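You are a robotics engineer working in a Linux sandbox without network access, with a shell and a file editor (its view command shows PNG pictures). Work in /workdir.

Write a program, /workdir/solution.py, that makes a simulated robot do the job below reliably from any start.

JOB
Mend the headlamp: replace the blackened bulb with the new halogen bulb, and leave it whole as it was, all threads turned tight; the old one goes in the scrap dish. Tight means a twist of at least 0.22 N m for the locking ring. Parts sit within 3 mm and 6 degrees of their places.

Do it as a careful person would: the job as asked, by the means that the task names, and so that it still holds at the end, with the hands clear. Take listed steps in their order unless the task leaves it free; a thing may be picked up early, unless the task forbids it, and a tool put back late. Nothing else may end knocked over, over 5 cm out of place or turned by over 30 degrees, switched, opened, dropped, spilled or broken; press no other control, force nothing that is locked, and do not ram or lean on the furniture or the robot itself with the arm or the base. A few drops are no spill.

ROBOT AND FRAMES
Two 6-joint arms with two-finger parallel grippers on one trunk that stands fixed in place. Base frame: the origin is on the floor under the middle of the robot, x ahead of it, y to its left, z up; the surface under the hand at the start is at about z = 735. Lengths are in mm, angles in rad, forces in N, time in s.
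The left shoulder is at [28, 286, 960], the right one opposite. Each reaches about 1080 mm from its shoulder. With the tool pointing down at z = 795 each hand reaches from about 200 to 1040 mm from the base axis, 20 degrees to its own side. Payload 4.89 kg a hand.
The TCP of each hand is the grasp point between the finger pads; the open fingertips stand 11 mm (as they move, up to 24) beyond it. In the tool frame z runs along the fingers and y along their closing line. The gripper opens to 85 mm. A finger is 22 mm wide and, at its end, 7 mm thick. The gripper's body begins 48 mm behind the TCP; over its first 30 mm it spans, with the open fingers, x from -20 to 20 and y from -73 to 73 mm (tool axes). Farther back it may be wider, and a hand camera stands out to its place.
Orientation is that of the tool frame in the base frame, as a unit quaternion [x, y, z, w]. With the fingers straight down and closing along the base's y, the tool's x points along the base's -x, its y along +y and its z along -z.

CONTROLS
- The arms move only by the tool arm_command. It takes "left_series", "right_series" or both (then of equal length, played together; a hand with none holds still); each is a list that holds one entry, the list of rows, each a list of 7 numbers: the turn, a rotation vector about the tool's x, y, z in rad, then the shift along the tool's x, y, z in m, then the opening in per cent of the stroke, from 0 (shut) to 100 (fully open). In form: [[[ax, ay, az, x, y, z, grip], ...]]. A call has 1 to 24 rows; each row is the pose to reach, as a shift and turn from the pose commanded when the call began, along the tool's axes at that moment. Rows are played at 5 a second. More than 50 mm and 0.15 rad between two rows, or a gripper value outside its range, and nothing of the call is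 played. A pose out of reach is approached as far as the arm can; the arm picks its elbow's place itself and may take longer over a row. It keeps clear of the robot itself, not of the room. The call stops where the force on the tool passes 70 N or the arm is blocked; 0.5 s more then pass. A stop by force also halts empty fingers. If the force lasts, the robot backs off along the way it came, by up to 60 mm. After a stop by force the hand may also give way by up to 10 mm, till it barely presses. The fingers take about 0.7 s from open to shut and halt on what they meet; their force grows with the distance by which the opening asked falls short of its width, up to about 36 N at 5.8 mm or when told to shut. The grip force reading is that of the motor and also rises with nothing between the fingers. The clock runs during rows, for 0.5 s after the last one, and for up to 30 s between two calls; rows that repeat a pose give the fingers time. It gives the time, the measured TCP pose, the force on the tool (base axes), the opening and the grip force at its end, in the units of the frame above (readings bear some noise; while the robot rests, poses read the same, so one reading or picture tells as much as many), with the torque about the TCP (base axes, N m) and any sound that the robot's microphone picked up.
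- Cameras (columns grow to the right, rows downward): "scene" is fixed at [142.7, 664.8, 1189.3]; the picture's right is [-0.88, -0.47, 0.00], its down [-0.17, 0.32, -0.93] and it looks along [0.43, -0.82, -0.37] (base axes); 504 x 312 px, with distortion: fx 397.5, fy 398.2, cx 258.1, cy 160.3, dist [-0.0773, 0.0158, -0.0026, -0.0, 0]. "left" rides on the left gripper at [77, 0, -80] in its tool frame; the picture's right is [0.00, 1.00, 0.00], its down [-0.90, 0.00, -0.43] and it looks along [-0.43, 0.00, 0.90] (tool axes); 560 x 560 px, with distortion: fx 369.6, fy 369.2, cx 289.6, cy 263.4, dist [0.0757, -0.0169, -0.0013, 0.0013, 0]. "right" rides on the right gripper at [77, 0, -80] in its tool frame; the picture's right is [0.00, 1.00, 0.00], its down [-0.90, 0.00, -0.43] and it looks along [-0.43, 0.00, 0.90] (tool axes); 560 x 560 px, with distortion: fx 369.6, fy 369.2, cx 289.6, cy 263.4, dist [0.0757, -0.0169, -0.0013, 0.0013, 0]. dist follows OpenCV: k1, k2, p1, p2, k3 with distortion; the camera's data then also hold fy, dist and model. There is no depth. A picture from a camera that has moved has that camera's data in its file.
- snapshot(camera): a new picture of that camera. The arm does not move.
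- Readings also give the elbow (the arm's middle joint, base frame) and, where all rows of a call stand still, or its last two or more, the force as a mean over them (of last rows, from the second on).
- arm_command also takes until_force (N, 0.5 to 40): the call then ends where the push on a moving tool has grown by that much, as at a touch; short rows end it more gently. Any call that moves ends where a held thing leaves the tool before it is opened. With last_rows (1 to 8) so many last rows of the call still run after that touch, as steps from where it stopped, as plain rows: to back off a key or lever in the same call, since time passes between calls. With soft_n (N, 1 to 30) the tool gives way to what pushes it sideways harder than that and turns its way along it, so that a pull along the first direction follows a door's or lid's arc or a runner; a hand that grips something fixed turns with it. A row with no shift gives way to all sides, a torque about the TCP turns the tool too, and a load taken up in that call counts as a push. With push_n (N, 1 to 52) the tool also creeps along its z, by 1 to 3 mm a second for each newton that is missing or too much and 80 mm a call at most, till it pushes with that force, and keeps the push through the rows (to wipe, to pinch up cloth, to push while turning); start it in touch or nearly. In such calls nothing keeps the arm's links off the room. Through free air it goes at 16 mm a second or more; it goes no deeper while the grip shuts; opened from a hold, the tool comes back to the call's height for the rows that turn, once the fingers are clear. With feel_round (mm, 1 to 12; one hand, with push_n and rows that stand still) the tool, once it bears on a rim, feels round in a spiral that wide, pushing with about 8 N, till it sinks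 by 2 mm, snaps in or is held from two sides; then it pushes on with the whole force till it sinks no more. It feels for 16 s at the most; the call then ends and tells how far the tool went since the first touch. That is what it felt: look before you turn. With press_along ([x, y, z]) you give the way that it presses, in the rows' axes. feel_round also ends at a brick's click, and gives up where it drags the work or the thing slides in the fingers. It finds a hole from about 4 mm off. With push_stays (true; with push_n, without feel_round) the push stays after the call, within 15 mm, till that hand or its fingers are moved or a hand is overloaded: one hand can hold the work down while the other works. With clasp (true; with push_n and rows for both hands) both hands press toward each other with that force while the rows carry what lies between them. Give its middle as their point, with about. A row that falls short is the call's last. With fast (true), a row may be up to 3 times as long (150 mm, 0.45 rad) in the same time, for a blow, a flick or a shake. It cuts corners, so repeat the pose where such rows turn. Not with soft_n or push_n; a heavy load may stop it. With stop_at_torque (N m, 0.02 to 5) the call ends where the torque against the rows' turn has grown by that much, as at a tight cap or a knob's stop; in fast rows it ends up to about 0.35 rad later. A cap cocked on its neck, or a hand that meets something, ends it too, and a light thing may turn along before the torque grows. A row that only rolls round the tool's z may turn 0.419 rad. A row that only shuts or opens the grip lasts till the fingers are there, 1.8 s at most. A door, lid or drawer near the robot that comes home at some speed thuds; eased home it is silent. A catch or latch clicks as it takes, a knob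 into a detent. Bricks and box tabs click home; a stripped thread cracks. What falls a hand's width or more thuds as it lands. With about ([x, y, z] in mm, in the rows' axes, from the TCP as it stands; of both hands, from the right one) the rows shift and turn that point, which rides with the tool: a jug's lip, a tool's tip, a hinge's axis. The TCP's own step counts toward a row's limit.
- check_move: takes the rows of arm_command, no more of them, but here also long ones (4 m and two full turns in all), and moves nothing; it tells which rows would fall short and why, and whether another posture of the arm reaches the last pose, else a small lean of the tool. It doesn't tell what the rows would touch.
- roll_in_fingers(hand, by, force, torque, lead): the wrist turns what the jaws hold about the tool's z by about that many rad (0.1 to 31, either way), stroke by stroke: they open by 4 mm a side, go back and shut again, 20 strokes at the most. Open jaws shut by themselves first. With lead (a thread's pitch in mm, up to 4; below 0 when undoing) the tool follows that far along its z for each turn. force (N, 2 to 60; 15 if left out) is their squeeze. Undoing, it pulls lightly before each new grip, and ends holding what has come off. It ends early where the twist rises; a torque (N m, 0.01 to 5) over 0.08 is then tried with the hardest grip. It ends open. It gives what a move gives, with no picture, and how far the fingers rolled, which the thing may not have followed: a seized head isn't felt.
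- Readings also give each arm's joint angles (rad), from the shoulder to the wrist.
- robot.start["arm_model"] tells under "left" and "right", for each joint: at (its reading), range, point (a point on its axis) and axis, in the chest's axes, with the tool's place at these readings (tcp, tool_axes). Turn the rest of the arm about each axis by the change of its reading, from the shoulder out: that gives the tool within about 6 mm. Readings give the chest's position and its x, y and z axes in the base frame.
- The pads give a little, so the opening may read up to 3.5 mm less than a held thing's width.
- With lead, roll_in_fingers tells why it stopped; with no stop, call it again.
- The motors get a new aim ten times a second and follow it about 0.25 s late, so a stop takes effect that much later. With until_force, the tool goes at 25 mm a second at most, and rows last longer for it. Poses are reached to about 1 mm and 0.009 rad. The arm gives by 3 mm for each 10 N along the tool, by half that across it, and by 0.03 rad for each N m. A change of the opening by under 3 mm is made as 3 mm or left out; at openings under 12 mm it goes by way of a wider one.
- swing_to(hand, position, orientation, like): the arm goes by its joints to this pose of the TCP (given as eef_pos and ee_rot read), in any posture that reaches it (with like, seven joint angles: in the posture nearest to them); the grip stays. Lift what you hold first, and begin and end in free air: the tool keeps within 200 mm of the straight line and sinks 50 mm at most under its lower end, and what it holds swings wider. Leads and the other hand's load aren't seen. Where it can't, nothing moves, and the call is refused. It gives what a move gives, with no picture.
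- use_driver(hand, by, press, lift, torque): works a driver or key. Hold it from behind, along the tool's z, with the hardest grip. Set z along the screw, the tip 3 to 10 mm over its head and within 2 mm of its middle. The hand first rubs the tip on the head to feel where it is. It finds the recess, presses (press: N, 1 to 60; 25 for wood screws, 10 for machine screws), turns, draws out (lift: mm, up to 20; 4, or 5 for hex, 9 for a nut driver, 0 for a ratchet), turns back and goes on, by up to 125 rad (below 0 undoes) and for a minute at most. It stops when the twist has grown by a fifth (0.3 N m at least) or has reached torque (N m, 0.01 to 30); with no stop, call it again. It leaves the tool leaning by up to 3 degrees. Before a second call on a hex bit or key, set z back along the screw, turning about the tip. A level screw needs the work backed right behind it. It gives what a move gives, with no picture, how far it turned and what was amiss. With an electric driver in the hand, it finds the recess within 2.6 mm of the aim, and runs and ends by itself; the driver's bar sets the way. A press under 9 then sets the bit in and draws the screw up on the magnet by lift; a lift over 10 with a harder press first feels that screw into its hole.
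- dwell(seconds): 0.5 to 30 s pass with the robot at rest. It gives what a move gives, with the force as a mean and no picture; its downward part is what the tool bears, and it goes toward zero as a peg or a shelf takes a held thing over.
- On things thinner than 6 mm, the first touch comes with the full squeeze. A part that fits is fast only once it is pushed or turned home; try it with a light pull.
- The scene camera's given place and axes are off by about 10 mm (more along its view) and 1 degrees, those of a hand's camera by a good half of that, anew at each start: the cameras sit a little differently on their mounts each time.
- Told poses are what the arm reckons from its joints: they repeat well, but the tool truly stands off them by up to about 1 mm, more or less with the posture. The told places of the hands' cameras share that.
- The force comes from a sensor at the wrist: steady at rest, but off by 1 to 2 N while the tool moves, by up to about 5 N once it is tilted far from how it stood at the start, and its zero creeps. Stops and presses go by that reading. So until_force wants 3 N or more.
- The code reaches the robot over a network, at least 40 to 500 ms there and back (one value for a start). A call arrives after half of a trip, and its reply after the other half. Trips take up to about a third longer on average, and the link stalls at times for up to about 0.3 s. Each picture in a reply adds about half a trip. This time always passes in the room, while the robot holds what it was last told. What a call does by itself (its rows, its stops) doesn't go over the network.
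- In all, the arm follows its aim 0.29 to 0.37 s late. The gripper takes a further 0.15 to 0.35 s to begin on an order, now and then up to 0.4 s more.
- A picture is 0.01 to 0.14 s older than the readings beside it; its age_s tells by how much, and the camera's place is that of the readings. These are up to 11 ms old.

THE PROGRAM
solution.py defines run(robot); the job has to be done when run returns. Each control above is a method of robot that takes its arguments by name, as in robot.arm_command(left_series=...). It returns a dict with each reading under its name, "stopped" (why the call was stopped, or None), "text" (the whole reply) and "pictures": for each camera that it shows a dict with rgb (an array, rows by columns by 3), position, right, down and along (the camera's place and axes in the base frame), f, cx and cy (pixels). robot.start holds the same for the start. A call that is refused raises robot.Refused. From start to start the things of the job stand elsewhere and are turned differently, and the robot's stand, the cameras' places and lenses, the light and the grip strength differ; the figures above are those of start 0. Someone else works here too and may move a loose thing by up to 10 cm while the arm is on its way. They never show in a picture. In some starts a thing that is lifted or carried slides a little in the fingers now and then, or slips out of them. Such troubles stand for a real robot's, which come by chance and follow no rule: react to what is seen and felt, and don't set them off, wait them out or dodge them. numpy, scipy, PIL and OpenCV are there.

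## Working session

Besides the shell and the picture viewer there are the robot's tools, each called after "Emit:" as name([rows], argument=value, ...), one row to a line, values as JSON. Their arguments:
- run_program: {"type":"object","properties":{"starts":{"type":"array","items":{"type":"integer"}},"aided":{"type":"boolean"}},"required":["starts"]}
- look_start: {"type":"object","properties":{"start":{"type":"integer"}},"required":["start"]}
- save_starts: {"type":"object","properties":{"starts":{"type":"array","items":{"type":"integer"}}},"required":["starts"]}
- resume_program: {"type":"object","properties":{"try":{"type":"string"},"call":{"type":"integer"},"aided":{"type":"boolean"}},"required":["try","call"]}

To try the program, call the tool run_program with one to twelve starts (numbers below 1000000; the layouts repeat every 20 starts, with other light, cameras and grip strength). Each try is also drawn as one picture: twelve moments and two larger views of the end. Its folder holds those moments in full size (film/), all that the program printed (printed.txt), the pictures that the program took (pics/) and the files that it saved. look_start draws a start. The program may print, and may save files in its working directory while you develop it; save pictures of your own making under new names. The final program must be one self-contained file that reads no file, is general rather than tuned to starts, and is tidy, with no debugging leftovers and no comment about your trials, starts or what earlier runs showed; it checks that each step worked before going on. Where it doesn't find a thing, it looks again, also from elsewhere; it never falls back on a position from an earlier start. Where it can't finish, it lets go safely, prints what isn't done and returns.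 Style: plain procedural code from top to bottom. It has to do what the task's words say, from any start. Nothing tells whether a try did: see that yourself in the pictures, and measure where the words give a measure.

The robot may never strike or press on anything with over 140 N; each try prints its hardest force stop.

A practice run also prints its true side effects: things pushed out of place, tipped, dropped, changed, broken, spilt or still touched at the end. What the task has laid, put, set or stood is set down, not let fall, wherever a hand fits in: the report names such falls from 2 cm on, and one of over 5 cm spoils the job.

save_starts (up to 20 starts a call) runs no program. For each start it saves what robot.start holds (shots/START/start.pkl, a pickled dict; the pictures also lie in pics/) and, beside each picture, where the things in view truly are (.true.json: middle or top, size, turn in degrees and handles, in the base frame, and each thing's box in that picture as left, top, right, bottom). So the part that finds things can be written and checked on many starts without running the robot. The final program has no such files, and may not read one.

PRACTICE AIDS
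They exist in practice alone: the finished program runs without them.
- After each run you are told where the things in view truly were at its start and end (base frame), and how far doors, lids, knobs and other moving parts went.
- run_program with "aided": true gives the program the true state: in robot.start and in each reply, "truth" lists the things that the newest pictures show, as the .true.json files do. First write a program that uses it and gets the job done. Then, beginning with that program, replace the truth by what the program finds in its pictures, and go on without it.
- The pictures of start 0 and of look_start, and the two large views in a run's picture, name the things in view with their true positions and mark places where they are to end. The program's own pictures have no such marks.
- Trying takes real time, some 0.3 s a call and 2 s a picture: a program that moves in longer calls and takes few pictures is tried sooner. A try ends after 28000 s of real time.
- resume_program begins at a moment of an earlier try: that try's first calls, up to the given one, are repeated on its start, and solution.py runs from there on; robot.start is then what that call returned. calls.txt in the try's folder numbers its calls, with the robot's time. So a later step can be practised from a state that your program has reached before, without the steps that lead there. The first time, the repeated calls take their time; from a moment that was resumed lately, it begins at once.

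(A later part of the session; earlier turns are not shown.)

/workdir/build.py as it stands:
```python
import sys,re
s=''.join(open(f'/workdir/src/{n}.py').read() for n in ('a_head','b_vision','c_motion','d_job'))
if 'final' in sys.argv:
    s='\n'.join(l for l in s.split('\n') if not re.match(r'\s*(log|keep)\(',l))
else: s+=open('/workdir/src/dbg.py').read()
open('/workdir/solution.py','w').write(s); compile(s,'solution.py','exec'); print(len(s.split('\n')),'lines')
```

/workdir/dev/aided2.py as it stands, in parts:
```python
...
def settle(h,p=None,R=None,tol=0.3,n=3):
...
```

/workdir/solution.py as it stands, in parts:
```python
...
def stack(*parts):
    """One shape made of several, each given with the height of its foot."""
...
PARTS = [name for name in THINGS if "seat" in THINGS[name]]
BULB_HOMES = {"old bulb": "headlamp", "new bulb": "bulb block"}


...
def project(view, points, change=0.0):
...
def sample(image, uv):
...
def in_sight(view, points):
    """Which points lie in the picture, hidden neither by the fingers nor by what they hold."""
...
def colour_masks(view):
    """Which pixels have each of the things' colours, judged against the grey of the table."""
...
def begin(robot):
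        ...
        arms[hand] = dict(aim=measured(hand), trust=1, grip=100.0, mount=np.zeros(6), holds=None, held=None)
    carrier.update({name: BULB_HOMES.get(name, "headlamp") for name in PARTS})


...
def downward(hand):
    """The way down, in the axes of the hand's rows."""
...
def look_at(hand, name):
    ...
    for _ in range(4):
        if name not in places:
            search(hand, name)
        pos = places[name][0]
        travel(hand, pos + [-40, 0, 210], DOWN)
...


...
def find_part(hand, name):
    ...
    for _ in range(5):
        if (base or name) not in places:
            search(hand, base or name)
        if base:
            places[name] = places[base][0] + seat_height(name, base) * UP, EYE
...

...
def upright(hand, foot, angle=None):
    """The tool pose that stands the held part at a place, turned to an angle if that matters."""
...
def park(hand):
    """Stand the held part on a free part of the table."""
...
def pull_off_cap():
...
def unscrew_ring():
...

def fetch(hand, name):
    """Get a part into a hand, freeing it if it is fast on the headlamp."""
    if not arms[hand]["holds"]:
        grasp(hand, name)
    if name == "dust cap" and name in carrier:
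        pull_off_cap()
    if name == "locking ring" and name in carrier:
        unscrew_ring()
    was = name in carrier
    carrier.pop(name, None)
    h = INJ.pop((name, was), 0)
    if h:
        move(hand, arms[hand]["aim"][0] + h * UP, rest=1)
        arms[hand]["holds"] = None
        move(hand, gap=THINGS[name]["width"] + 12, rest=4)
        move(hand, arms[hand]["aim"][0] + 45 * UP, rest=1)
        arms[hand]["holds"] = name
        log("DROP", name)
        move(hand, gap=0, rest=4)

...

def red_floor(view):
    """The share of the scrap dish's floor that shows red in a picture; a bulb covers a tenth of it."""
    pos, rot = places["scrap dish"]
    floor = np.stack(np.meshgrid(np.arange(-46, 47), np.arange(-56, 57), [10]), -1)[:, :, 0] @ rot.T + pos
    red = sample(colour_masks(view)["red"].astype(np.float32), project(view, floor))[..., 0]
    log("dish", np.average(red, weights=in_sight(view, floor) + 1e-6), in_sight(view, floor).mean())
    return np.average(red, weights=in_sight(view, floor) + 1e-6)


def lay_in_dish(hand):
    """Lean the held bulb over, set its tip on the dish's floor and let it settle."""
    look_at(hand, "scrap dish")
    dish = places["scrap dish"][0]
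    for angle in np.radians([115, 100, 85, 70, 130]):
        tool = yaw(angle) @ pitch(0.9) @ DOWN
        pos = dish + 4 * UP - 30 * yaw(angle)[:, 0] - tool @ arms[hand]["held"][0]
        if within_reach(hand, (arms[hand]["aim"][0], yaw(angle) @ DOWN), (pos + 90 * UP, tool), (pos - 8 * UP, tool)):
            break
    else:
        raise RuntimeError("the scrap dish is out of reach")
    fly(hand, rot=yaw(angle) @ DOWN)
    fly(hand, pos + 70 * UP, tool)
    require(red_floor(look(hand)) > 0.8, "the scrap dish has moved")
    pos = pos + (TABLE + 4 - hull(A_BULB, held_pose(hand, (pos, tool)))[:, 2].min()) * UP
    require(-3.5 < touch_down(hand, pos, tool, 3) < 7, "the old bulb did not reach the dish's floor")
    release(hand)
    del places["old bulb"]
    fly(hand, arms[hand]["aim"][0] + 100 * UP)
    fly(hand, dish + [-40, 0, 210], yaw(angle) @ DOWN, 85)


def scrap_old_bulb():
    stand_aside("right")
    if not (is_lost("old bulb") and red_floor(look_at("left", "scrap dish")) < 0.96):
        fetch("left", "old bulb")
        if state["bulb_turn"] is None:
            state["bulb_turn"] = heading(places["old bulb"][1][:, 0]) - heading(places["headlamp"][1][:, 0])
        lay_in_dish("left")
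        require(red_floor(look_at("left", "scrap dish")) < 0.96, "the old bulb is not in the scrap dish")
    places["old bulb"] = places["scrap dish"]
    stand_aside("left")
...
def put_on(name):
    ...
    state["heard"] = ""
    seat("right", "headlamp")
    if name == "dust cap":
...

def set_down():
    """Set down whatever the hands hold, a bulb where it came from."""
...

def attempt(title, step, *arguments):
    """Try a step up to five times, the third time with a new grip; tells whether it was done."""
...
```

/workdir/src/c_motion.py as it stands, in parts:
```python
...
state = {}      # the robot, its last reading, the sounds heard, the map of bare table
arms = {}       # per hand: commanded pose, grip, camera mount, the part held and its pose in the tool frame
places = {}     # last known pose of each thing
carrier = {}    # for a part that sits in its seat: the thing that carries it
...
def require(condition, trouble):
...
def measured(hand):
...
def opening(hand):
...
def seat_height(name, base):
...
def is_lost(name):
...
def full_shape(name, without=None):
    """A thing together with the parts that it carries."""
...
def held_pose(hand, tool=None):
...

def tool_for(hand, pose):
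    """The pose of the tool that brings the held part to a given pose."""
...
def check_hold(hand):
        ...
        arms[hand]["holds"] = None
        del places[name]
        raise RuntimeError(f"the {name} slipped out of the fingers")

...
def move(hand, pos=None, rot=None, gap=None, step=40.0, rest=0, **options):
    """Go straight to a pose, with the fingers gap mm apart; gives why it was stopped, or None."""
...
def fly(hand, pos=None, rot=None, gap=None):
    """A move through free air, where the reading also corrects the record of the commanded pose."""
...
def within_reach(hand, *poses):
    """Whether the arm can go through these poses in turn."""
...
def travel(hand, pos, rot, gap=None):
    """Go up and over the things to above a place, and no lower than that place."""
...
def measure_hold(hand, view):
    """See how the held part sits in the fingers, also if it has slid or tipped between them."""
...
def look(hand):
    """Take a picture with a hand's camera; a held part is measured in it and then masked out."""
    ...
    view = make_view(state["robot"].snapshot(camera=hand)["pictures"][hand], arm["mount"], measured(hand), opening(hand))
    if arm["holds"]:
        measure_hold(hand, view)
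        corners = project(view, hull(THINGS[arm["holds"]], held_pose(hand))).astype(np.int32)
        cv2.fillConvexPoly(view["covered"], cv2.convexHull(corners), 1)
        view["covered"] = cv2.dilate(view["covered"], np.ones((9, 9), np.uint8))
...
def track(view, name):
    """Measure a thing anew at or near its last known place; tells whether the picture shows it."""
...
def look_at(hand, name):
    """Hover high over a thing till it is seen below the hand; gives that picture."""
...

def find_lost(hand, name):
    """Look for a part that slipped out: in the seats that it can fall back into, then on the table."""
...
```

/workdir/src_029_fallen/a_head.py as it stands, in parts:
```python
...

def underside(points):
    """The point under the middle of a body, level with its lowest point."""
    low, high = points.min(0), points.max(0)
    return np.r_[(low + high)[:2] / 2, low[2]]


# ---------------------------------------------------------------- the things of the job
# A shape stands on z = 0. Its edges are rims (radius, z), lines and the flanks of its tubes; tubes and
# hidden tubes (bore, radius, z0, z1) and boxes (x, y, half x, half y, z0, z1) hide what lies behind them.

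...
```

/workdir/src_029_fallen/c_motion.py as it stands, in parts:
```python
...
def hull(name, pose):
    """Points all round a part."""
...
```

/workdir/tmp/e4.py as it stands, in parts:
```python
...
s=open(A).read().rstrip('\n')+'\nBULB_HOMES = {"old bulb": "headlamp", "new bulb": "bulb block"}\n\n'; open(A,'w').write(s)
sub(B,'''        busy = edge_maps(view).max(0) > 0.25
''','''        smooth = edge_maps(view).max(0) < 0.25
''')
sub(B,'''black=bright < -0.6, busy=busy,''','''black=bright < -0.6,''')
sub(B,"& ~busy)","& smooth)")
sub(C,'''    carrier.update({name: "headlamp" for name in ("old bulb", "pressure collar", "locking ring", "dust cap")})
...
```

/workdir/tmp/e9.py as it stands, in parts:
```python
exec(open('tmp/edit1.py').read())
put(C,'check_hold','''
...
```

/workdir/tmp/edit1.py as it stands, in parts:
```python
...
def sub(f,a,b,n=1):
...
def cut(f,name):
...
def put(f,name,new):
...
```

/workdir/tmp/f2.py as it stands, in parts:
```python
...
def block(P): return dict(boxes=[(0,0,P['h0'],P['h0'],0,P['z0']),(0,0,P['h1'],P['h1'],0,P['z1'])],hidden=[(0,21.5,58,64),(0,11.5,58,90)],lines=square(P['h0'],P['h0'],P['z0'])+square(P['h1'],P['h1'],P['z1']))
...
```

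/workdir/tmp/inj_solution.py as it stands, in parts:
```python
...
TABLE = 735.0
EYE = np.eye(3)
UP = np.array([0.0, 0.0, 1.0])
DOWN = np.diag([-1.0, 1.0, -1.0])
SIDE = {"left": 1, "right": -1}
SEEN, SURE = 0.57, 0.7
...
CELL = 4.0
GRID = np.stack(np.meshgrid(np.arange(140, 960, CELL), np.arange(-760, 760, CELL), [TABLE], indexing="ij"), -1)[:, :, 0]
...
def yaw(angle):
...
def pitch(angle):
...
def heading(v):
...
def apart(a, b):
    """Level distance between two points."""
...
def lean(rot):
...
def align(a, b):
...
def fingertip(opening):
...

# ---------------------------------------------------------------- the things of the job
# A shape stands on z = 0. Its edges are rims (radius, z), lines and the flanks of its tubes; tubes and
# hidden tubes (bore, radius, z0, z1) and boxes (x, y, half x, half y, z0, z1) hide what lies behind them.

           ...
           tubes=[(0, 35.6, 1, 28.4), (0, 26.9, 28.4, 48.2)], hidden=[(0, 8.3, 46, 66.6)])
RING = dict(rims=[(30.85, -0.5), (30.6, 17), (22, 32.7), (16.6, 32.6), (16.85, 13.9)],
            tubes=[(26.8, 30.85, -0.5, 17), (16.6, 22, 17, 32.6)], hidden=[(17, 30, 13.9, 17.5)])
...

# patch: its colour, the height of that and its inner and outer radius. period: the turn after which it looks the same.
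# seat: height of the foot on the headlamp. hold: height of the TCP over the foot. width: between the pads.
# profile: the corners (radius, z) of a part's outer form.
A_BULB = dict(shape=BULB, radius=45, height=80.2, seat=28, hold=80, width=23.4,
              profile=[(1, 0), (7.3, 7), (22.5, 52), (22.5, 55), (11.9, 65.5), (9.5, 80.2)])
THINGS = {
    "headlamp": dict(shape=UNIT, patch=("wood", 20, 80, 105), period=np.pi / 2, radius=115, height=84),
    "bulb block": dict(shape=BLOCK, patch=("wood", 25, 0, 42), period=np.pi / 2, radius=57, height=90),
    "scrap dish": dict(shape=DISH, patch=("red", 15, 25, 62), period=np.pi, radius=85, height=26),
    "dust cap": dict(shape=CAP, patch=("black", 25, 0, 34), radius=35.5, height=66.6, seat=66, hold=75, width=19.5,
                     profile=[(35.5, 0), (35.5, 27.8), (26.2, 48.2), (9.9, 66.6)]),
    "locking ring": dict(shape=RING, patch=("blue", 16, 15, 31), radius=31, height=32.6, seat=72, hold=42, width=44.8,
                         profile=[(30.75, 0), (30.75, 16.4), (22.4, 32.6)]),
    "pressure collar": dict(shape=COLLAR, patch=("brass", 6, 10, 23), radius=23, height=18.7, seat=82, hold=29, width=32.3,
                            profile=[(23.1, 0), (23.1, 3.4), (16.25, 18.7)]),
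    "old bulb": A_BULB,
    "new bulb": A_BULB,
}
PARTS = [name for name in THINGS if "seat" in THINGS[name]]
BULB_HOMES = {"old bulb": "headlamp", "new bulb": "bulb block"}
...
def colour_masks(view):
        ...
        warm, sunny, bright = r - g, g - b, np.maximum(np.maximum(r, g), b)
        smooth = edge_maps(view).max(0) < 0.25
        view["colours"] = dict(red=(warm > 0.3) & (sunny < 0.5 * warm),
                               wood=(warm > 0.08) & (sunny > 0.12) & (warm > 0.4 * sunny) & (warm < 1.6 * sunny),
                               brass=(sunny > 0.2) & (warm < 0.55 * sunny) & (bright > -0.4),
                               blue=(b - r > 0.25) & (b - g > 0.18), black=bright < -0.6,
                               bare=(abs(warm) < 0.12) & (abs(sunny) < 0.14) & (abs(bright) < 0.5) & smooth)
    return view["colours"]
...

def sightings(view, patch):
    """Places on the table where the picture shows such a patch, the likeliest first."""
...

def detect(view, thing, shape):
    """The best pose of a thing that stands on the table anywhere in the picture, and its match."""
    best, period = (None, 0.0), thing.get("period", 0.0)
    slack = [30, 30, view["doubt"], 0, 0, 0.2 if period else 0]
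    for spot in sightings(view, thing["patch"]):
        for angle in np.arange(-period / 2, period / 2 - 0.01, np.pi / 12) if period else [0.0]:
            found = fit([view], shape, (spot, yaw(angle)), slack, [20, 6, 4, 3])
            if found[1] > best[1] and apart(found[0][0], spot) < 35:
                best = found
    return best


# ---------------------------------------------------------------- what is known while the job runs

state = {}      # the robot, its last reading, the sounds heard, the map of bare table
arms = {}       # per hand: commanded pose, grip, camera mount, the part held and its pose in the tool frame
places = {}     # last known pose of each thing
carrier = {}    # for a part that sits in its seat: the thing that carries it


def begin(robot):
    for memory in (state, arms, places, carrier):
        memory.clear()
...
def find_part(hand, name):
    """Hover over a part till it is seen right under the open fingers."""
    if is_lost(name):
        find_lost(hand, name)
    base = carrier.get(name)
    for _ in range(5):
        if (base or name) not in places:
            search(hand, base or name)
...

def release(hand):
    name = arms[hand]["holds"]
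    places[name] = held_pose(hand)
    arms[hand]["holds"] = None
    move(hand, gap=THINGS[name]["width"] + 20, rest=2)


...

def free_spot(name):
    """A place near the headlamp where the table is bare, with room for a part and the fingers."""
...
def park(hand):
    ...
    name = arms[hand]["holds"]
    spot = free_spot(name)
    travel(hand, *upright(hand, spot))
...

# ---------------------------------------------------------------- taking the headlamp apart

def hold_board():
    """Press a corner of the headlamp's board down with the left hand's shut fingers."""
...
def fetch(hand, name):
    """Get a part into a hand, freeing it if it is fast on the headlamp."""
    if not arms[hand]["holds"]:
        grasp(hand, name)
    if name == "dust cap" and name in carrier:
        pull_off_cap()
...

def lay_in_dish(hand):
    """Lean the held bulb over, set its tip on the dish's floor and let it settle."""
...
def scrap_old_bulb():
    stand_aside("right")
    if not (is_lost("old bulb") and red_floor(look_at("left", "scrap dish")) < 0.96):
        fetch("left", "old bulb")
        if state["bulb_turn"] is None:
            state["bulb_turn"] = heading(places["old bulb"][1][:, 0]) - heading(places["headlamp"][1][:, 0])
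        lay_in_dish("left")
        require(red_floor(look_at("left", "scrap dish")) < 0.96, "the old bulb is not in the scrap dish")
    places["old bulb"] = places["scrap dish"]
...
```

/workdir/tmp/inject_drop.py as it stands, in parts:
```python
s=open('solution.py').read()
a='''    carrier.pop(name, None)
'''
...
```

```bash
cd /workdir; cp -r src src_034; cat > tmp/e10.py <<'EOF'
exec(open('tmp/edit1.py').read())
# ---- things
sub(A,'''

# ---------------------------------------------------------------- the things of the job''','''

def underside(points):
    """The point under the middle of a body, level with its lowest point."""
    low, high = points.min(0), points.max(0)
    return np.r_[(low + high)[:2] / 2, low[2]]


# ---------------------------------------------------------------- the things of the job''')
s=open(A).read(); i=s.index('# patch: its colour'); j=s.index('PARTS = ')
s=s[:i]+'''# patch: its colour, the height of that and its inner and outer radius. period: the turn after which it looks the same.
# seat: height of the foot on the headlamp. hold: height of the TCP over the foot. width: between the pads.
# waist: where along its axis a lying part is gripped, and its width there. profile: the corners (radius, z) of its form.
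A_BULB = dict(shape=BULB, patch=("busy", 18, 0, 24), radius=45, height=80.2, seat=28, hold=80, width=23.4, waist=(69, 23.4),
              profile=[(1, 0), (7.3, 7), (22.5, 52), (22.5, 55), (11.9, 65.5), (9.5, 80.2)])
THINGS = {
    "headlamp": dict(shape=UNIT, patch=("wood", 20, 80, 105), period=np.pi / 2, radius=115, height=84),
    "bulb block": dict(shape=BLOCK, patch=("wood", 25, 0, 42), period=np.pi / 2, radius=57, height=90),
    "scrap dish": dict(shape=DISH, patch=("red", 15, 25, 62), period=np.pi, radius=85, height=26),
    "dust cap": dict(shape=CAP, patch=("black", 25, 0, 34), radius=35.5, height=66.6, seat=66, hold=75, width=19.5,
                     waist=(14, 71), profile=[(35.5, 0), (35.5, 27.8), (26.2, 48.2), (9.9, 66.6)]),
    "locking ring": dict(shape=RING, patch=("blue", 16, 15, 31), radius=31, height=32.6, seat=72, hold=42, width=44.8,
                         waist=(8, 61.5), profile=[(30.75, 0), (30.75, 16.4), (22.4, 32.6)]),
    "pressure collar": dict(shape=COLLAR, patch=("brass", 6, 10, 23), radius=23, height=18.7, seat=82, hold=29, width=32.3,
                            waist=(2, 46), profile=[(23.1, 0), (23.1, 3.4), (16.25, 18.7)]),
    "old bulb": A_BULB,
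    "new bulb": A_BULB,
}
'''+s[j:]
open(A,'w').write(s)
sub(A,"RING = dict(rims=[(30.85, -0.5), (30.6, 17),","RING = dict(rims=[(30.85, -0.5), (26.8, -0.5), (30.6, 17),")
# ---- vision
sub(B,'''        smooth = edge_maps(view).max(0) < 0.25
''','''        busy = edge_maps(view).max(0) > 0.25
''')
sub(B,'''black=bright < -0.6,''','''black=bright < -0.6, busy=busy,''')
sub(B,"& smooth)","& ~busy)")
put(B,'sightings','''
def sightings(views, patch, heights, region=1.0):
    """Points at some heights over a region of the table where most pictures show such a patch, the likeliest first."""
    colour, _, inner, outer = patch
    steps = np.arange(-int((outer + 30) / CELL), int((outer + 30) / CELL) + 1) * CELL
    r = np.hypot(*np.meshgrid(steps, steps))
    on, off = (r >= inner) & (r <= outer), ((r > outer + 15) & (r < outer + 30)) | (r < inner - 25)
    shown = [np.median([colour_map(view, colour, height) for view in views], 0) for height in heights]
    score = np.array([cv2.filter2D(layer, -1, on / on.sum() - off / off.sum()) for layer in shown]) * region
    points, found = np.array([GRID + height * UP for height in heights]), []
    while len(found) < 6 and score.max() > 0.15:
        found.append(points[np.unravel_index(score.argmax(), score.shape)])
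        score[:, np.linalg.norm((GRID - found[-1])[..., :2], axis=2) < outer] = 0
    return found
''')
put(B,'detect','''
def detect(view, thing, shape):
    """The best pose of a thing that stands on the table anywhere in the picture, and its match."""
    best, period, height = (None, 0.0), thing.get("period", 0.0), thing["patch"][1]
    slack = [30, 30, view["doubt"], 0, 0, 0.2 if period else 0]
    for point in sightings([view], thing["patch"], [height]):
        for angle in np.arange(-period / 2, period / 2 - 0.01, np.pi / 12) if period else [0.0]:
            found = fit([view], shape, (point - height * UP, yaw(angle)), slack, [20, 6, 4, 3])
            if found[1] > best[1] and apart(found[0][0], point) < 35:
                best = found
    return best


def fit_any_way(views, thing, middle):
    """The best pose of a part that lies or leans any way with its middle near a point, and its match."""
    half, slack = thing["height"] / 2, [10, 10, 10, 0.2, 0.2, 0.2]
    leanings = [EYE, pitch(np.pi)] + [yaw(way * np.pi / 6) @ pitch(angle) for way in range(12) for angle in (0.5, 1.2, 2.0)]
    rough = [fit(views, thing["shape"], (middle - half * rot[:, 2], rot), slack, [24, 12, 6], pivot=half) for rot in leanings]
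    rough.sort(key=lambda found: -found[1])
    fine = [fit(views, thing["shape"], pose, slack, [8, 6, 4, 4, 3, 2], pivot=half) for pose, _ in rough[:10]]
    return max(fine, key=lambda found: found[1] * (hull(thing, found[0])[:, 2].min() > TABLE - 5))
''')
s=open(B).read().rstrip('\n')+'\n\n'; open(B,'w').write(s)
# ---- motion
cut(C,'find_lost')
sub(C,'''    if arm["holds"]:
        measure_hold(hand, view)
''','''    if arm["holds"]:
        if slant(hand) < 0.6:
            measure_hold(hand, view)
''')
sub(C,'''def tool_for(''','''def slant(hand):
    """How far the held part leans when the fingers point down."""
    return lean(DOWN @ arms[hand]["held"][1])


def tool_for(''')
sub(C,'''            del places[name]
    raise RuntimeError(f"the {name} is nowhere to be seen")''','''    places.pop(name, None)
    raise RuntimeError(f"the {name} is nowhere to be seen")''')
# ---- job
sub(D,'''    if is_lost(name):
        find_lost(hand, name)
''','')
put(D,'grasp','''
def shut_on(hand, name, pos, rot, width):
    """Slide the open fingers over a part and shut them."""
    fly(hand, pos - 28 * rot[:, 2], rot, width + 22)
    move(hand, pos, step=6, until_force=5)
    tcp, axes = measured(hand)
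    require((pos - tcp) @ axes[:, 2] < 2, f"the fingers met something on the way to the {name}")
    move(hand, gap=0, rest=2)
    log("grasp", name, opening(hand), tcp - pos, state["reading"][hand + "_wrist_force"])
    require(abs(opening(hand) - width) < 3.5, f"the fingers missed the {name}")
    foot, twist = places[name]
    arms[hand].update(holds=name, held=(axes.T @ (foot - tcp) * [1, 0, 1], axes.T @ twist))


def grasp(hand, name):
    """Find an upright part and take it from above."""
    find_part(hand, name)
    pos, rot = grip_pose(name)
    fly(hand, pos + 48 * UP, rot)
    require(track(look(hand), name) and apart(places[name][0], pos) < 8, f"the {name} has moved")
    shut_on(hand, name, grip_pose(name)[0], rot, THINGS[name]["width"])
''')
put(D,'release','''
def release(hand):
    places[arms[hand]["holds"]] = held_pose(hand)
    arms[hand]["holds"] = None
    move(hand, gap=opening(hand) + 20, rest=2)
''')
put(D,'free_spot','''
def room_for(name):
    """For each place on the table, how far the bare table reaches all round it."""
    room = cv2.distanceTransform(cv2.medianBlur(state["bare"].astype(np.uint8), 3), cv2.DIST_L2, 5) * CELL
    for middle, radius in neighbours(name):
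        room = np.minimum(room, np.linalg.norm((GRID - middle)[..., :2], axis=2) - radius)
    return room


def free_spot(name, near):
    """A place near a point, and rather before than behind it, with room for a part and the fingers."""
    room, x = room_for(name), GRID[..., 0]
    cost = np.linalg.norm(GRID - near, axis=2) + 8 * np.maximum(65 - room, 0) + 3 * np.maximum(290 - x, 0) + np.maximum(x - near[0], 0)
    best = np.unravel_index(cost.argmin(), cost.shape)
    require(room[best] > THINGS[name]["radius"] + 5, f"there is no room on the table for the {name}")
    return GRID[best]
''')
sub(D,"spot = free_spot(name)",'spot = free_spot(name, places["headlamp"][0])')
sub(D,'''

# ---------------------------------------------------------------- taking the headlamp apart''','''

def set_tilted(hand, spot, tilt):
    """Set the held part down on a spot with the hand tilted out to its own side, and let it settle."""
    name = arms[hand]["holds"]

    def target():
        return spot - underside(hull(THINGS[name], held_pose(hand, (np.zeros(3), tool))))

    travel(hand, spot + [-40, 0, 210], DOWN)
    for angle in SIDE[hand] * np.radians([115, 100, 85, 70, 130]):
        level, tool = yaw(angle) @ DOWN, yaw(angle) @ pitch(tilt) @ DOWN
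        if within_reach(hand, (arms[hand]["aim"][0], level), (target() + 90 * UP, tool), (target() - 8 * UP, tool)):
            break
    else:
        raise RuntimeError(f"the place for the {name} is out of reach")
    fly(hand, rot=level)
    fly(hand, target() + 70 * UP, tool)
    view = look(hand)
    require(name != "old bulb" or red_floor(view) > 0.8, "the scrap dish has moved")
    require(-3.5 < touch_down(hand, target(), tool, 3) < 7, f"the {name} did not come to rest where it should")
    release(hand)
    del places[name]
    fly(hand, arms[hand]["aim"][0] + 100 * UP)
    fly(hand, spot + [-40, 0, 210], level, 85)


# ---------------------------------------------------------------- picking up what has slipped out

def examine(hand, name, middle):
    """Fit a part to two close pictures of a point; gives the pose and its match."""
    others = [(full_shape(other), places[other]) for other in places if other not in carrier and other != name
              and apart(places[other][0], middle) < THINGS[other]["radius"] + 40]
    views = []
    for side in (-50, 50):
        travel(hand, middle + [0, side, 100], DOWN, 85)
        views.append({**look(hand), "others": others})
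    pose, score = fit_any_way(views, THINGS[name], middle)
    log("examine", name, score, middle, pose[0], np.degrees(lean(pose[1])), hull(THINGS[name], pose)[:, 2].min() - TABLE)
    return pose, score


def find_fallen(hand, name):
    """Look for a part wherever its colour shows, and in the seats that it can fall back into."""
    thing, lamp, views = THINGS[name], places["headlamp"][0], []
    for side in (200, 0, -200):
        travel(hand, [max(lamp[0] - 130, 300), lamp[1] + SIDE[hand] * (side + 60), 1150], DOWN, 85)
        views.append(look(hand))
    region = np.linalg.norm(GRID - lamp + [80, 0, 0], axis=2) < 480
    if name in BULB_HOMES:
        middles = [places[base][0] + (seat_height(name, base) + 40) * UP for base in ("headlamp", "bulb block")
                   if base == "headlamp" or name == "new bulb"]
        middles += sightings(views, thing["patch"], [18], region & (room_for(name) > 8))
    else:
        middles = sightings(views, thing["patch"], range(10, 120, 15), region)
    best = (None, 0.0)
    for middle in middles[:5]:
        best = max(best, examine(hand, name, middle), key=lambda found: found[1])
        if best[1] > SURE:
            break
    require(best[1] > SEEN, f"the {name} is nowhere to be seen")
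    return best[0]


def pick_up_fallen(hand, name):
    """Take a part along its axis if it only leans, else across it from above."""
    thing = THINGS[name]
    foot, rot = find_fallen(hand, name)
    if lean(rot) < 0.5:
        pos, tool, width = foot + thing["hold"] * rot[:, 2], align(UP, rot[:, 2]) @ DOWN, thing["width"]
    else:
        height, width = thing["waist"]
        pos, tool = foot + height * rot[:, 2] + (fingertip(width) - 8) * UP, yaw(heading(-rot[:, 2])) @ DOWN
    travel(hand, pos - 50 * tool[:, 2], tool, width + 22)
    require(not move(hand, pos - 28 * tool[:, 2], step=6, until_force=6), f"the hand met something over the {name}")
    places[name] = foot, rot
    try:
        shut_on(hand, name, pos, tool, width)
    finally:
        if not arms[hand]["holds"]:
            del places[name]


def rescue(hand, name):
    """Pick up a part that slipped out. A lying one is stood up to be taken anew, the new bulb in its block."""
    for _ in range(3):
        pick_up_fallen(hand, name)
        if name == "new bulb":
            look_at(hand, "bulb block")
            set_tilted(hand, places["bulb block"][0] + BULB_IN_BLOCK * UP, slant(hand))
            carrier[name] = "bulb block"
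        if name in BULB_HOMES or slant(hand) < 0.5:
            return
        outermost = min(middle[1] - radius for middle, radius in neighbours(name))
        set_tilted(hand, free_spot(name, [places["headlamp"][0][0], outermost - 70, TABLE]), min(slant(hand), 1.1))
    raise RuntimeError(f"the {name} does not stay upright")


# ---------------------------------------------------------------- taking the headlamp apart''')
sub(D,'''    if not arms[hand]["holds"]:
        grasp(hand, name)
''','''    if is_lost(name):
        rescue(hand, name)
    if not arms[hand]["holds"]:
        grasp(hand, name)
''')
cut(D,'lay_in_dish')
sub(D,'''        lay_in_dish("left")
''','''        look_at("left", "scrap dish")
        set_tilted("left", places["scrap dish"][0] + 4 * UP, 0.9 if slant("left") < 0.5 else 0.0)
''')
EOF
python3 tmp/e10.py; python3 build.py; python3 tmp/inject_drop.py; sed -n '/^def search/,/^def look_at/p' src/c_motion.py
```

```text
1170 lines
def search(hand, name):
    """Look for a thing from one high place after another; what is seen must show again from above it."""
    side = SIDE[hand]
    lookouts = [(400, 130 * side), (400, -130 * side), (400, 380 * side), (520, 0), (300, 0), (520, 300 * side)]
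    if name in places:
        lookouts.sort(key=lambda spot: apart(spot, places[name][0] - [100, 0, 0]))
    for x, y in lookouts:
        travel(hand, [x, y, 1150], DOWN)
        view = look(hand)
        state["bare"] |= colour_map(view, "bare") > 0.5
        pose, score = detect(view, THINGS[name], full_shape(name))
        log("search", name, score, pose and pose[0])
        if score > SEEN and pose[0][0] < 820:
            travel(hand, [np.clip(pose[0][0] - 30, 300, 700), pose[0][1], 1050], DOWN)
            places[name] = pose
            if track(look(hand), name) and apart(places[name][0], pose[0]) < 25:
                return
    places.pop(name, None)
    raise RuntimeError(f"the {name} is nowhere to be seen")


def look_at(hand, name):
```

```bash
cd /workdir; cat > tmp/e11.py <<'EOF'
exec(open('tmp/edit1.py').read())
put(C,'search','''
def search(hand, name):
    """Look for a thing from one high place after another; what is seen must show again from above it."""
    side, last = SIDE[hand], places.get(name)
    lookouts = [(400, 130 * side), (400, -130 * side), (400, 380 * side), (520, 0), (300, 0), (520, 300 * side)]
    if last:
        lookouts.sort(key=lambda spot: apart(spot, last[0] - [100, 0, 0]))
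    for x, y in lookouts:
        travel(hand, [x, y, 1150], DOWN)
        view = look(hand)
        state["bare"] |= colour_map(view, "bare") > 0.5
        pose, score = detect(view, THINGS[name], full_shape(name))
        log("search", name, score, pose and pose[0])
        if score > SEEN and pose[0][0] < 820:
            travel(hand, [np.clip(pose[0][0] - 30, 300, 700), pose[0][1], 1050], DOWN)
            places[name] = pose
            if track(look(hand), name) and apart(places[name][0], pose[0]) < 25:
                return
    places.pop(name, None)
    if last and name not in PARTS:
        places[name] = last
    raise RuntimeError(f"the {name} is nowhere to be seen")
''')
sub(C,'''        if name not in places:
            search(hand, name)
        pos = places[name][0]''','''        pos = places[name][0]''')
sub(D,'''        if (base or name) not in places:
            search(hand, base or name)
''','')
cut(D,'rescue'); cut(D,'red_floor'); cut(D,'set_down')
put(D,'set_tilted','''
def red_floor(view):
    """The share of the scrap dish's floor that shows red in a picture; a bulb covers a tenth of it."""
    pos, rot = places["scrap dish"]
    floor = np.stack(np.meshgrid(np.arange(-46, 47), np.arange(-56, 57), [10]), -1)[:, :, 0] @ rot.T + pos
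    red = sample(colour_masks(view)["red"].astype(np.float32), project(view, floor))[..., 0]
    log("dish", np.average(red, weights=in_sight(view, floor) + 1e-6), in_sight(view, floor).mean())
    return np.average(red, weights=in_sight(view, floor) + 1e-6)


def set_tilted(hand, spot, tilt):
    """Set the held part down on a spot with the hand tilted out to its own side, and let it settle."""
    name = arms[hand]["holds"]

    def target():
        return spot - underside(hull(THINGS[name], held_pose(hand, (np.zeros(3), tool))))

    for angle in SIDE[hand] * np.radians([115, 100, 85, 70, 130]):
        level, tool = yaw(angle) @ DOWN, yaw(angle) @ pitch(tilt) @ DOWN
        if within_reach(hand, (arms[hand]["aim"][0], level), (target() + 90 * UP, tool), (target() - 8 * UP, tool)):
            break
    else:
        raise RuntimeError(f"the place for the {name} is out of reach")
    fly(hand, rot=level)
    fly(hand, target() + 70 * UP, tool)
    view = look(hand)
    require(name != "old bulb" or red_floor(view) > 0.8, "the scrap dish has moved")
    gap = touch_down(hand, target(), tool, 3)
    require(gap < 7 and (gap > -3.5 or lies_across(hand)), f"the {name} did not come to rest where it should")
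    release(hand)
    del places[name]
    fly(hand, arms[hand]["aim"][0] + 100 * UP)
    fly(hand, spot + [-40, 0, 210], level, 85)


def put_away(hand):
    """Lay the old bulb in the dish, stand the new one in its block and any other part on the table."""
    name = arms[hand]["holds"]
    if name == "old bulb":
        look_at(hand, "scrap dish")
        set_tilted(hand, places["scrap dish"][0] + 4 * UP, 0.0 if lies_across(hand) else 0.9)
    elif name == "new bulb":
        look_at(hand, "bulb block")
        set_tilted(hand, places["bulb block"][0] + BULB_IN_BLOCK * UP, slant(hand))
        carrier[name] = "bulb block"
    elif lies_across(hand):
        outermost = min(middle[1] - radius for middle, radius in neighbours(name))
        spot = free_spot(name, [places["headlamp"][0][0], outermost - 70, TABLE])
        travel(hand, spot + [-40, 0, 210], DOWN)
        set_tilted(hand, spot, min(slant(hand), 1.1))
    else:
        park(hand)
''')
sub(C,'''def tool_for(''','''def lies_across(hand):
    return slant(hand) > 0.6


def tool_for(''')
sub(C,"        if slant(hand) < 0.6:","        if not lies_across(hand):")
put(D,'pick_up_fallen','''
def pick_up_fallen(hand, name):
    """Take a part along its axis if it only leans, else across it from above."""
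    thing = THINGS[name]
    foot, rot = find_fallen(hand, name)
    if lean(rot) < 0.65:
        pos, tool, width = foot + thing["hold"] * rot[:, 2], align(UP, rot[:, 2]) @ DOWN, thing["width"]
    else:
        height, width = thing["waist"]
        pos, tool = foot + height * rot[:, 2] + (fingertip(width) - 8) * UP, yaw(heading(-rot[:, 2])) @ DOWN
    travel(hand, pos - 50 * tool[:, 2], tool, width + 22)
    require(not move(hand, pos - 28 * tool[:, 2], step=6, until_force=6), f"the hand met something over the {name}")
    shut_on(hand, name, (foot, rot), (pos, tool), width)
''')
put(D,'shut_on','''
def shut_on(hand, name, pose, tool, width):
    """Slide the open fingers over a part that has a given pose, and shut them."""
    pos, rot = tool
    fly(hand, pos - 28 * rot[:, 2], rot, width + 22)
    move(hand, pos, step=6, until_force=5)
    tcp, axes = measured(hand)
    require((pos - tcp) @ axes[:, 2] < 2, f"the fingers met something on the way to the {name}")
    move(hand, gap=0, rest=2)
    log("grasp", name, opening(hand), tcp - pos, state["reading"][hand + "_wrist_force"])
    require(abs(opening(hand) - width) < 3.5, f"the fingers missed the {name}")
    places[name] = pose
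    arms[hand].update(holds=name, held=(axes.T @ (pose[0] - tcp) * [1, 0, 1], axes.T @ pose[1]))
''')
sub(D,'''shut_on(hand, name, grip_pose(name)[0], rot, THINGS[name]["width"])''','''shut_on(hand, name, places[name], (grip_pose(name)[0], rot), THINGS[name]["width"])''')
put(D,'fetch','''
def fetch(hand, name):
    """Get a part into a hand, freeing it if it is fast. A fallen part is stood up first, the new bulb in its block."""
    for _ in range(4):
        fallen = is_lost(name)
        if fallen:
            pick_up_fallen(hand, name)
        elif not arms[hand]["holds"]:
            grasp(hand, name)
        if name == "old bulb" or not (lies_across(hand) or fallen and name == "new bulb"):
            break
        put_away(hand)
    require(arms[hand]["holds"], f"the {name} does not stay upright")
    if name == "dust cap" and name in carrier:
        pull_off_cap()
    if name == "locking ring" and name in carrier:
        unscrew_ring()
    carrier.pop(name, None)
''')
sub(D,'''        look_at("left", "scrap dish")
        set_tilted("left", places["scrap dish"][0] + 4 * UP, 0.9 if slant("left") < 0.5 else 0.0)
''','''        put_away("left")
''')
put(D,'seat','''
def seat(name):
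    """Lower the part in the right hand onto the headlamp; the ring comes to rest on the start of its thread."""
    height = THINGS[name]["seat"] + (5 if name == "locking ring" else 0)
    play = 3.5 if name == "dust cap" else 1.5

    def target():
        pos, rot = places["headlamp"]
        return upright("right", pos + height * UP, heading(rot[:, 0]) + state["bulb_turn"] if name == "new bulb" else None)

    def gap():
        return measured("right")[0][2] - target()[0][2]

    for _ in range(4):
        pos, rot = target()
        travel("right", pos, rot)
        if not track(look("right"), "headlamp"):
            search("right", "headlamp")
        elif apart(target()[0], pos) < 5:
            break
    else:
        raise RuntimeError("the headlamp is not where it should be")
    pos, rot = target()
    require(not move("right", pos + 22 * UP, rot, step=6, rest=1, until_force=5), f"the {name} met something over its seat")
    track(look("right"), "headlamp")
    require(apart(target()[0], pos) < 4, "the headlamp has moved")
    if touch_down("right", *target()) > play:
        look("right")
    if gap() > play:
        move("right", rest=3, push_n=8, feel_round=3, press_along=downward("right"))
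        log("felt", name, measured("right")[0] - target()[0], state["reading"]["stopped"], opening("right"))
    require(-5 < gap() < play + 0.7, f"the {name} does not come to rest in its seat")
    carrier[name] = "headlamp"
''')
sub(D,'seat("right", "headlamp")','seat(name)')
sub(D,'''def attempt(''','''def empty_hands():
    for hand, arm in arms.items():
        if arm["holds"]:
            put_away(hand)


def attempt(''')
sub(D,"set_down()","empty_hands()",0)
sub(A,'''BULB_HOMES = {"old bulb": "headlamp", "new bulb": "bulb block"}\n''','')
sub(C,'''{name: BULB_HOMES.get(name, "headlamp") for name in PARTS}''','''{name: "bulb block" if name == "new bulb" else "headlamp" for name in PARTS}''')
sub(D,"    if name in BULB_HOMES:","    if thing is A_BULB:")
EOF
python3 tmp/e11.py; python3 build.py; grep -n "BULB_HOMES\|set_down\|rescue" solution.py; sed -i "s/^a='''    carrier.pop(name, None)/a='''    carrier.pop(name, None)/" tmp/inject_drop.py; python3 tmp/inject_drop.py; python3 -c "compile(open('solution.py').read(),'s','exec')"; awk '$2>268 && $2<280' runs/034_start4/calls.txt
```

```text
1168 lines
97 268.5 s roll_in_fingers
98 269.9 s arm_command
99 272.4 s arm_command
100 274.0 s arm_command
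101 276.8 s arm_command
102 279.4 s arm_command
```

Emit:
run_program(starts=[4,6])

```text
start 4: the program ran to its end; ended at 506 s after 234 calls; force stops 0; side effects: none; picture: runs/035_start4/film.png
truly, at the start (base frame, mm): 
truly, at the end (base frame, mm): 
Trying to take off the dust cap: the dust cap slipped out of the fingers.
Trying to take off the dust cap: the dust cap slipped out of the fingers.
Trying to unscrew the locking ring: the locking ring slipped out of the fingers.
Trying to unscrew the locking ring: the locking ring slipped out of the fingers.
Trying to unscrew the locking ring: the locking ring is nowhere to be seen.
Trying to unscrew the locking ring: the fingers met something on the way to the locking ring.
Trying to unscrew the locking ring: the locking ring is nowhere to be seen.
Not done: unscrew the locking ring; take off the pressure collar; put the old bulb in the scrap dish; fit the new bulb; fit the pressure collar; screw the locking ring tight; press on the dust cap.

start 6: the program ran to its end; ended at 863 s after 410 calls; force stops 1, the hardest at 85 N; side effects: none; picture: runs/035_start6/film.png
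truly, at the start (base frame, mm): 
truly, at the end (base frame, mm): headlamp unit middle [512.0, -86.0, 777.0], turned -90.0 degrees; halogen bulb middle [570.0, -310.0, 785.0], turned -77.0 degrees; pressure collar middle [412.0, -236.0, 744.0], turned -90.0 degrees; rubber dust cap middle [454.0, 84.0, 768.0], turned -90.0 degrees; blackened bulb middle [619.0, 168.0, 755.0], turned 24.0 degrees; scrap dish top [613.0, 186.0, 739.0], turned -96.0 degrees; bulb block middle [569.0, -311.0, 764.0], turned -71.0 degrees
Trying to take off the dust cap: the dust cap slipped out of the fingers.
Trying to take off the dust cap: the dust cap slipped out of the fingers.
Trying to take off the dust cap: the fingers met something on the way to the dust cap.
Trying to unscrew the locking ring: the locking ring slipped out of the fingers.
Trying to unscrew the locking ring: the locking ring slipped out of the fingers.
Trying to take off the pressure collar: the pressure collar slipped out of the fingers.
Trying to take off the pressure collar: the pressure collar slipped out of the fingers.
Trying to put the old bulb in the scrap dish: the old bulb slipped out of the fingers.
Trying to fit the new bulb: the new bulb slipped out of the fingers.
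Trying to fit the new bulb: the right hand was stopped on its way.
Trying to fit the new bulb: the right hand did not get where it was sent.
Trying to fit the new bulb: the right hand did not get where it was sent.
Trying to fit the new bulb: the right hand did not get where it was sent.
Not done: fit the new bulb; fit the pressure collar; screw the locking ring tight; press on the dust cap.
```

```bash
cd /workdir; for s in 4 6; do echo == $s; grep -E "DROP|examine|TROUBLE|grasp|fly|touch|=====" runs/035_start$s/log.txt | cut -c1-210; done
```

```text
== 4
67.8 ===== done find the things
80.3 grasp dust cap 19.6 [ 0.22 -0.51  0.56] [-0.1, 1.6, 1.0]
89.3 touch None [0.69 0.61 0.21] [-0.5, -0.1, 0.6] stopped in row 7 (left hand): the force on the tool changed by as much as was asked; the commanded pose now lies on the row's line, as far along as the tool go
98.4 fly left 9.01 [324.7 106.3 915.6] [325.3 105.  906.7] [0.44, -0.166, 0.0, 2.625, 2.925, 1.412, -0.302]
111.2 DROP dust cap
113.9 TROUBLE take off the dust cap the dust cap slipped out of the fingers
132.9 examine dust cap 0.82 [420.  16. 805.] [414.81  15.31 803.03] 0.0 68.03
144.1 grasp dust cap 19.6 [-0.21  0.49  0.07] [-0.3, -0.7, 1.1]
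149.6 DROP dust cap
152.2 TROUBLE take off the dust cap the dust cap slipped out of the fingers
171.2 examine dust cap 0.83 [420.  16. 805.] [414.57  15.47 802.92] 0.07 67.87
182.5 grasp dust cap 19.6 [ 0.28  0.42 -0.12] [0.0, -0.6, 1.4]
194.9 touch dust cap [ 0.32 -0.7   0.72] [-0.2, 0.1, 0.7] stopped in row 7 (right hand): the force on the tool changed by as much as was asked; the commanded pose now lies on the row's line, as far along as the
198.8 ===== done take off the dust cap
210.9 grasp locking ring 44.8 [-0.02  1.06  0.02] [-0.5, 1.0, 1.2]
298.2 DROP locking ring
301.1 TROUBLE unscrew the locking ring the locking ring slipped out of the fingers
325.4 examine locking ring 0.86 [412.  16. 835.] [414.79  15.07 812.84] 0.01 77.84
337.0 grasp locking ring 44.0 [-0.3  -0.08 -0.44] [-0.3, 0.3, 1.1]
342.5 DROP locking ring
345.7 TROUBLE unscrew the locking ring the locking ring slipped out of the fingers
364.6 examine locking ring 0.51 [416.  16. 835.] [411.13  13.44 820.7 ] 21.98 74.21
371.1 examine locking ring 0.0 [448.  32. 760.] [448.   32.  743.7] 0.0 8.7
377.1 examine locking ring 0.19 [372. -12. 745.] [366.44  -7.92 792.62] 108.92 23.22
383.0 examine locking ring 0.49 [384.  20. 850.] [409.98  12.21 803.35] 13.18 61.36
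389.7 examine locking ring 0.37 [444.   0. 790.] [464.43  -2.98 807.58] 117.54 37.65
389.7 TROUBLE unscrew the locking ring the locking ring is nowhere to be seen
410.5 examine locking ring 0.53 [416.  16. 835.] [411.41  13.37 820.22] 22.22 73.61
416.9 examine locking ring 0.45 [444.  32. 775.] [465.74  14.49 797.89] 115.44 28.08
423.4 examine locking ring 0.2 [372. -12. 745.] [367.72  -8.55 791.93] 110.84 22.36
429.2 examine locking ring 0.5 [384.  20. 850.] [410.2   12.35 803.04] 12.87 61.22
435.8 examine locking ring 0.65 [444.   0. 790.] [482.7   -0.82 779.03] 119.06 8.61
446.9 TROUBLE unscrew the locking ring the fingers met something on the way to the locking ring
467.2 examine locking ring 0.53 [416.  16. 835.] [411.34  13.14 820.3 ] 22.39 73.61
473.6 examine locking ring 0.41 [444.  32. 775.] [467.29  15.48 797.71] 118.65 27.43
479.9 examine locking ring 0.4 [388.   0. 805.] [410.74  12.41 808.76] 173.76 38.92
486.0 examine locking ring 0.39 [364. -20. 760.] [375.73 -15.37 752.93] 26.77 4.09
491.7 examine locking ring 0.54 [444.   0. 790.] [464.76  -3.71 809.45] 119.95 38.76
491.7 TROUBLE unscrew the locking ring the locking ring is nowhere to be seen
== 6
71.2 ===== done find the things
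84.0 grasp dust cap 19.6 [ 0.28 -0.14 -0.08] [-0.3, 0.6, 0.2]
93.4 touch None [-0.74  0.08 -0.29] [0.8, -0.5, 1.0] stopped in row 7 (left hand): the force on the tool changed by as much as was asked; the commanded pose now lies on the row's line, as far along as the tool 
102.5 fly left 10.99 [422.8   5.7 915.6] [423.7   4.6 904.7] [0.559, 0.195, 0.0, 2.265, 2.939, 1.464, -0.199]
115.6 DROP dust cap
118.2 TROUBLE take off the dust cap the dust cap slipped out of the fingers
137.6 examine dust cap 0.8 [520. -84. 805.] [514.04 -85.36 802.55] 0.71 67.11
149.0 grasp dust cap 19.6 [-0.46  0.26  0.16] [-0.2, -0.7, 0.2]
154.4 DROP dust cap
156.8 TROUBLE take off the dust cap the dust cap slipped out of the fingers
175.9 examine dust cap 0.48 [528. -80. 790.] [513.32 -85.35 838.22] 178.59 36.39
182.2 examine dust cap 0.5 [496. -92. 850.] [508.11 -85.57 806.06] 7.69 66.32
188.7 examine dust cap 0.72 [560. -68. 745.] [592.9  -54.24 769.76] 116.37 -10.12
200.6 TROUBLE take off the dust cap the fingers met something on the way to the dust cap
221.6 examine dust cap 0.65 [528. -80. 790.] [514.93 -85.56 802.5 ] 2.0 66.26
228.2 examine dust cap 0.43 [496. -92. 850.] [509.79 -85.74 814.12] 2.58 77.53
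234.7 examine dust cap 0.13 [560. -68. 745.] [544.52 -27.93 774.24] 113.52 -4.41
241.9 examine dust cap 0.5 [ 260. -212.  745.] [ 286.17 -213.45  736.23] 111.91 -42.08
250.0 examine dust cap 0.36 [ 764. -144.  775.] [ 750.43 -143.38  810.67] 173.18 8.37
261.8 grasp dust cap 19.6 [ 0.98 -0.43  0.14] [-0.8, -0.6, 0.5]
274.2 touch dust cap [0.61 0.18 0.88] [-0.6, 0.1, 0.9] stopped in row 6 (right hand): the force on the tool changed by as much as was asked; the commanded pose now lies on the row's line, as far along as the to
278.1 ===== done take off the dust cap
290.3 grasp locking ring 44.8 [0.38 0.48 0.21] [-1.0, -1.5, 1.1]
387.0 DROP locking ring
389.7 TROUBLE unscrew the locking ring the locking ring slipped out of the fingers
411.4 examine locking ring 0.84 [512. -84. 835.] [514.24 -85.06 812.74] 0.28 77.59
423.6 grasp locking ring 44.4 [-0.24  0.03 -0.34] [-0.2, -0.3, 0.2]
429.0 DROP locking ring
431.8 TROUBLE unscrew the locking ring the locking ring slipped out of the fingers
451.2 examine locking ring 0.86 [508. -88. 835.] [513.04 -85.77 812.91] 0.33 77.73
462.8 grasp locking ring 44.0 [ 0.24  0.06 -0.  ] [-0.5, -0.5, -0.1]
475.3 touch locking ring [0.82 0.16 0.26] [-0.5, -0.7, 0.3] stopped in row 6 (right hand): the force on the tool changed by as much as was asked; the commanded pose now lies on the row's line, as far along as t
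479.3 ===== done unscrew the locking ring
491.5 grasp pressure collar 32.4 [-0.52 -0.34  0.36] [-0.5, -0.2, -0.2]
497.0 DROP pressure collar
499.7 TROUBLE take off the pressure collar the pressure collar slipped out of the fingers
520.4 examine pressure collar 0.82 [508. -88. 835.] [511.92 -86.74 817.24] 1.35 81.7
531.3 grasp pressure collar 32.4 [ 0.16  0.61 -0.13] [-0.7, -0.4, 0.6]
536.8 DROP pressure collar
539.4 TROUBLE take off the pressure collar the pressure collar slipped out of the fingers
558.9 examine pressure collar 0.8 [516. -88. 820.] [511.7  -86.3  817.59] 1.42 82.02
569.7 grasp pressure collar 32.4 [ 0.52 -0.07 -0.28] [-0.7, -0.4, 0.1]
582.3 touch pressure collar [ 0.59 -0.29  0.87] [-0.5, -0.4, 1.1] stopped in row 6 (right hand): the force on the tool changed by as much as was asked; the commanded pose now lies on the row's line, as far alon
586.7 ===== done take off the pressure collar
606.2 grasp old bulb 23.6 [ 0.18  0.08 -0.53] [0.1, 0.3, 0.3]
611.7 DROP old bulb
614.3 TROUBLE put the old bulb in the scrap dish the old bulb slipped out of the fingers
638.9 examine old bulb 0.81 [511.44 -86.2  803.  ] [511.29 -85.67 763.76] 0.39 28.76
649.8 grasp old bulb 23.6 [-0.13  0.53 -0.46] [0.0, -0.2, 0.6]
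668.5 touch old bulb [ 0.03 -0.03 -0.13] [0.7, 0.1, 0.3] stopped in row 7 (left hand): the force on the tool changed by as much as was asked; the commanded pose now lies on the row's line, as far along as the t
684.7 ===== done put the old bulb in the scrap dish
697.7 grasp new bulb 23.6 [-0.56  0.23 -0.68] [-0.4, -0.5, 0.8]
703.1 DROP new bulb
705.7 TROUBLE fit the new bulb the new bulb slipped out of the fingers
725.9 examine new bulb 0.52 [511.44 -86.2  803.  ] [ 540.13 -109.93  766.53] 38.49 30.91
733.1 examine new bulb 0.62 [ 569.28 -310.36  784.7 ] [ 568.02 -310.6   745.59] 0.84 10.57
737.8 fly right 11.81 [ 904.  -142.   891.2] [ 898.8 -142.   901.8] [0.171, 1.127, 0.0, 0.44, 1.566, 1.585, 0.171]
739.2 fly right 11.5 [ 904.  -142.   891.2] [ 898.9 -141.7  901.5] [0.171, 1.133, 0.0, 0.436, 1.566, 1.585, 0.173]
741.2 TROUBLE fit the new bulb the right hand was stopped on its way
749.0 fly right 4.56 [ 381.44 -346.2  1150.  ] [ 381.1 -342.7 1147.1] [-0.18, -0.454, 0.0, 1.904, 1.449, 1.574, -0.169]
763.1 examine new bulb 0.52 [511.44 -86.2  803.  ] [ 541.92 -108.52  766.92] 39.46 31.29
770.1 examine new bulb 0.63 [ 569.28 -310.36  784.7 ] [ 567.91 -310.2   745.87] 0.84 10.86
777.0 fly right 88.43 [852.  118.  891.2] [850.3  29.6 889.6] [0.37, 1.349, 0.0, 0.023, 1.374, 1.573, 0.363]
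778.2 fly right 83.95 [852.  118.  891.2] [849.1  34.1 890.3] [0.374, 1.339, 0.0, 0.042, 1.388, 1.569, 0.368]
778.2 TROUBLE fit the new bulb the right hand did not get where it was sent
798.7 examine new bulb 0.52 [511.44 -86.2  803.  ] [541.09 -62.1  766.97] 39.71 31.33
805.8 examine new bulb 0.62 [ 569.28 -310.36  784.7 ] [ 567.74 -310.47  745.59] 0.93 10.58
812.8 fly right 100.12 [852.  130.  891.2] [850.1  29.9 891.8] [0.37, 1.34, 0.0, 0.033, 1.379, 1.573, 0.372]
814.1 fly right 96.33 [852.  130.  891.2] [849.5  33.7 891.6] [0.374, 1.326, 0.0, 0.065, 1.401, 1.569, 0.375]
814.1 TROUBLE fit the new bulb the right hand did not get where it was sent
834.9 examine new bulb 0.55 [511.44 -86.2  803.  ] [479.8  -88.24 762.23] 29.22 26.74
841.9 examine new bulb 0.62 [ 569.28 -310.36  784.7 ] [ 567.69 -310.59  745.86] 1.02 10.84
848.6 fly right 89.51 [852.  118.  891.2] [851.   28.5 890.7] [0.368, 1.349, 0.0, 0.019, 1.372, 1.571, 0.37]
849.9 fly right 85.93 [852.  118.  891.2] [849.9  32.1 891. ] [0.372, 1.349, 0.0, 0.021, 1.375, 1.571, 0.375]
849.9 TROUBLE fit the new bulb the right hand did not get where it was sent
```

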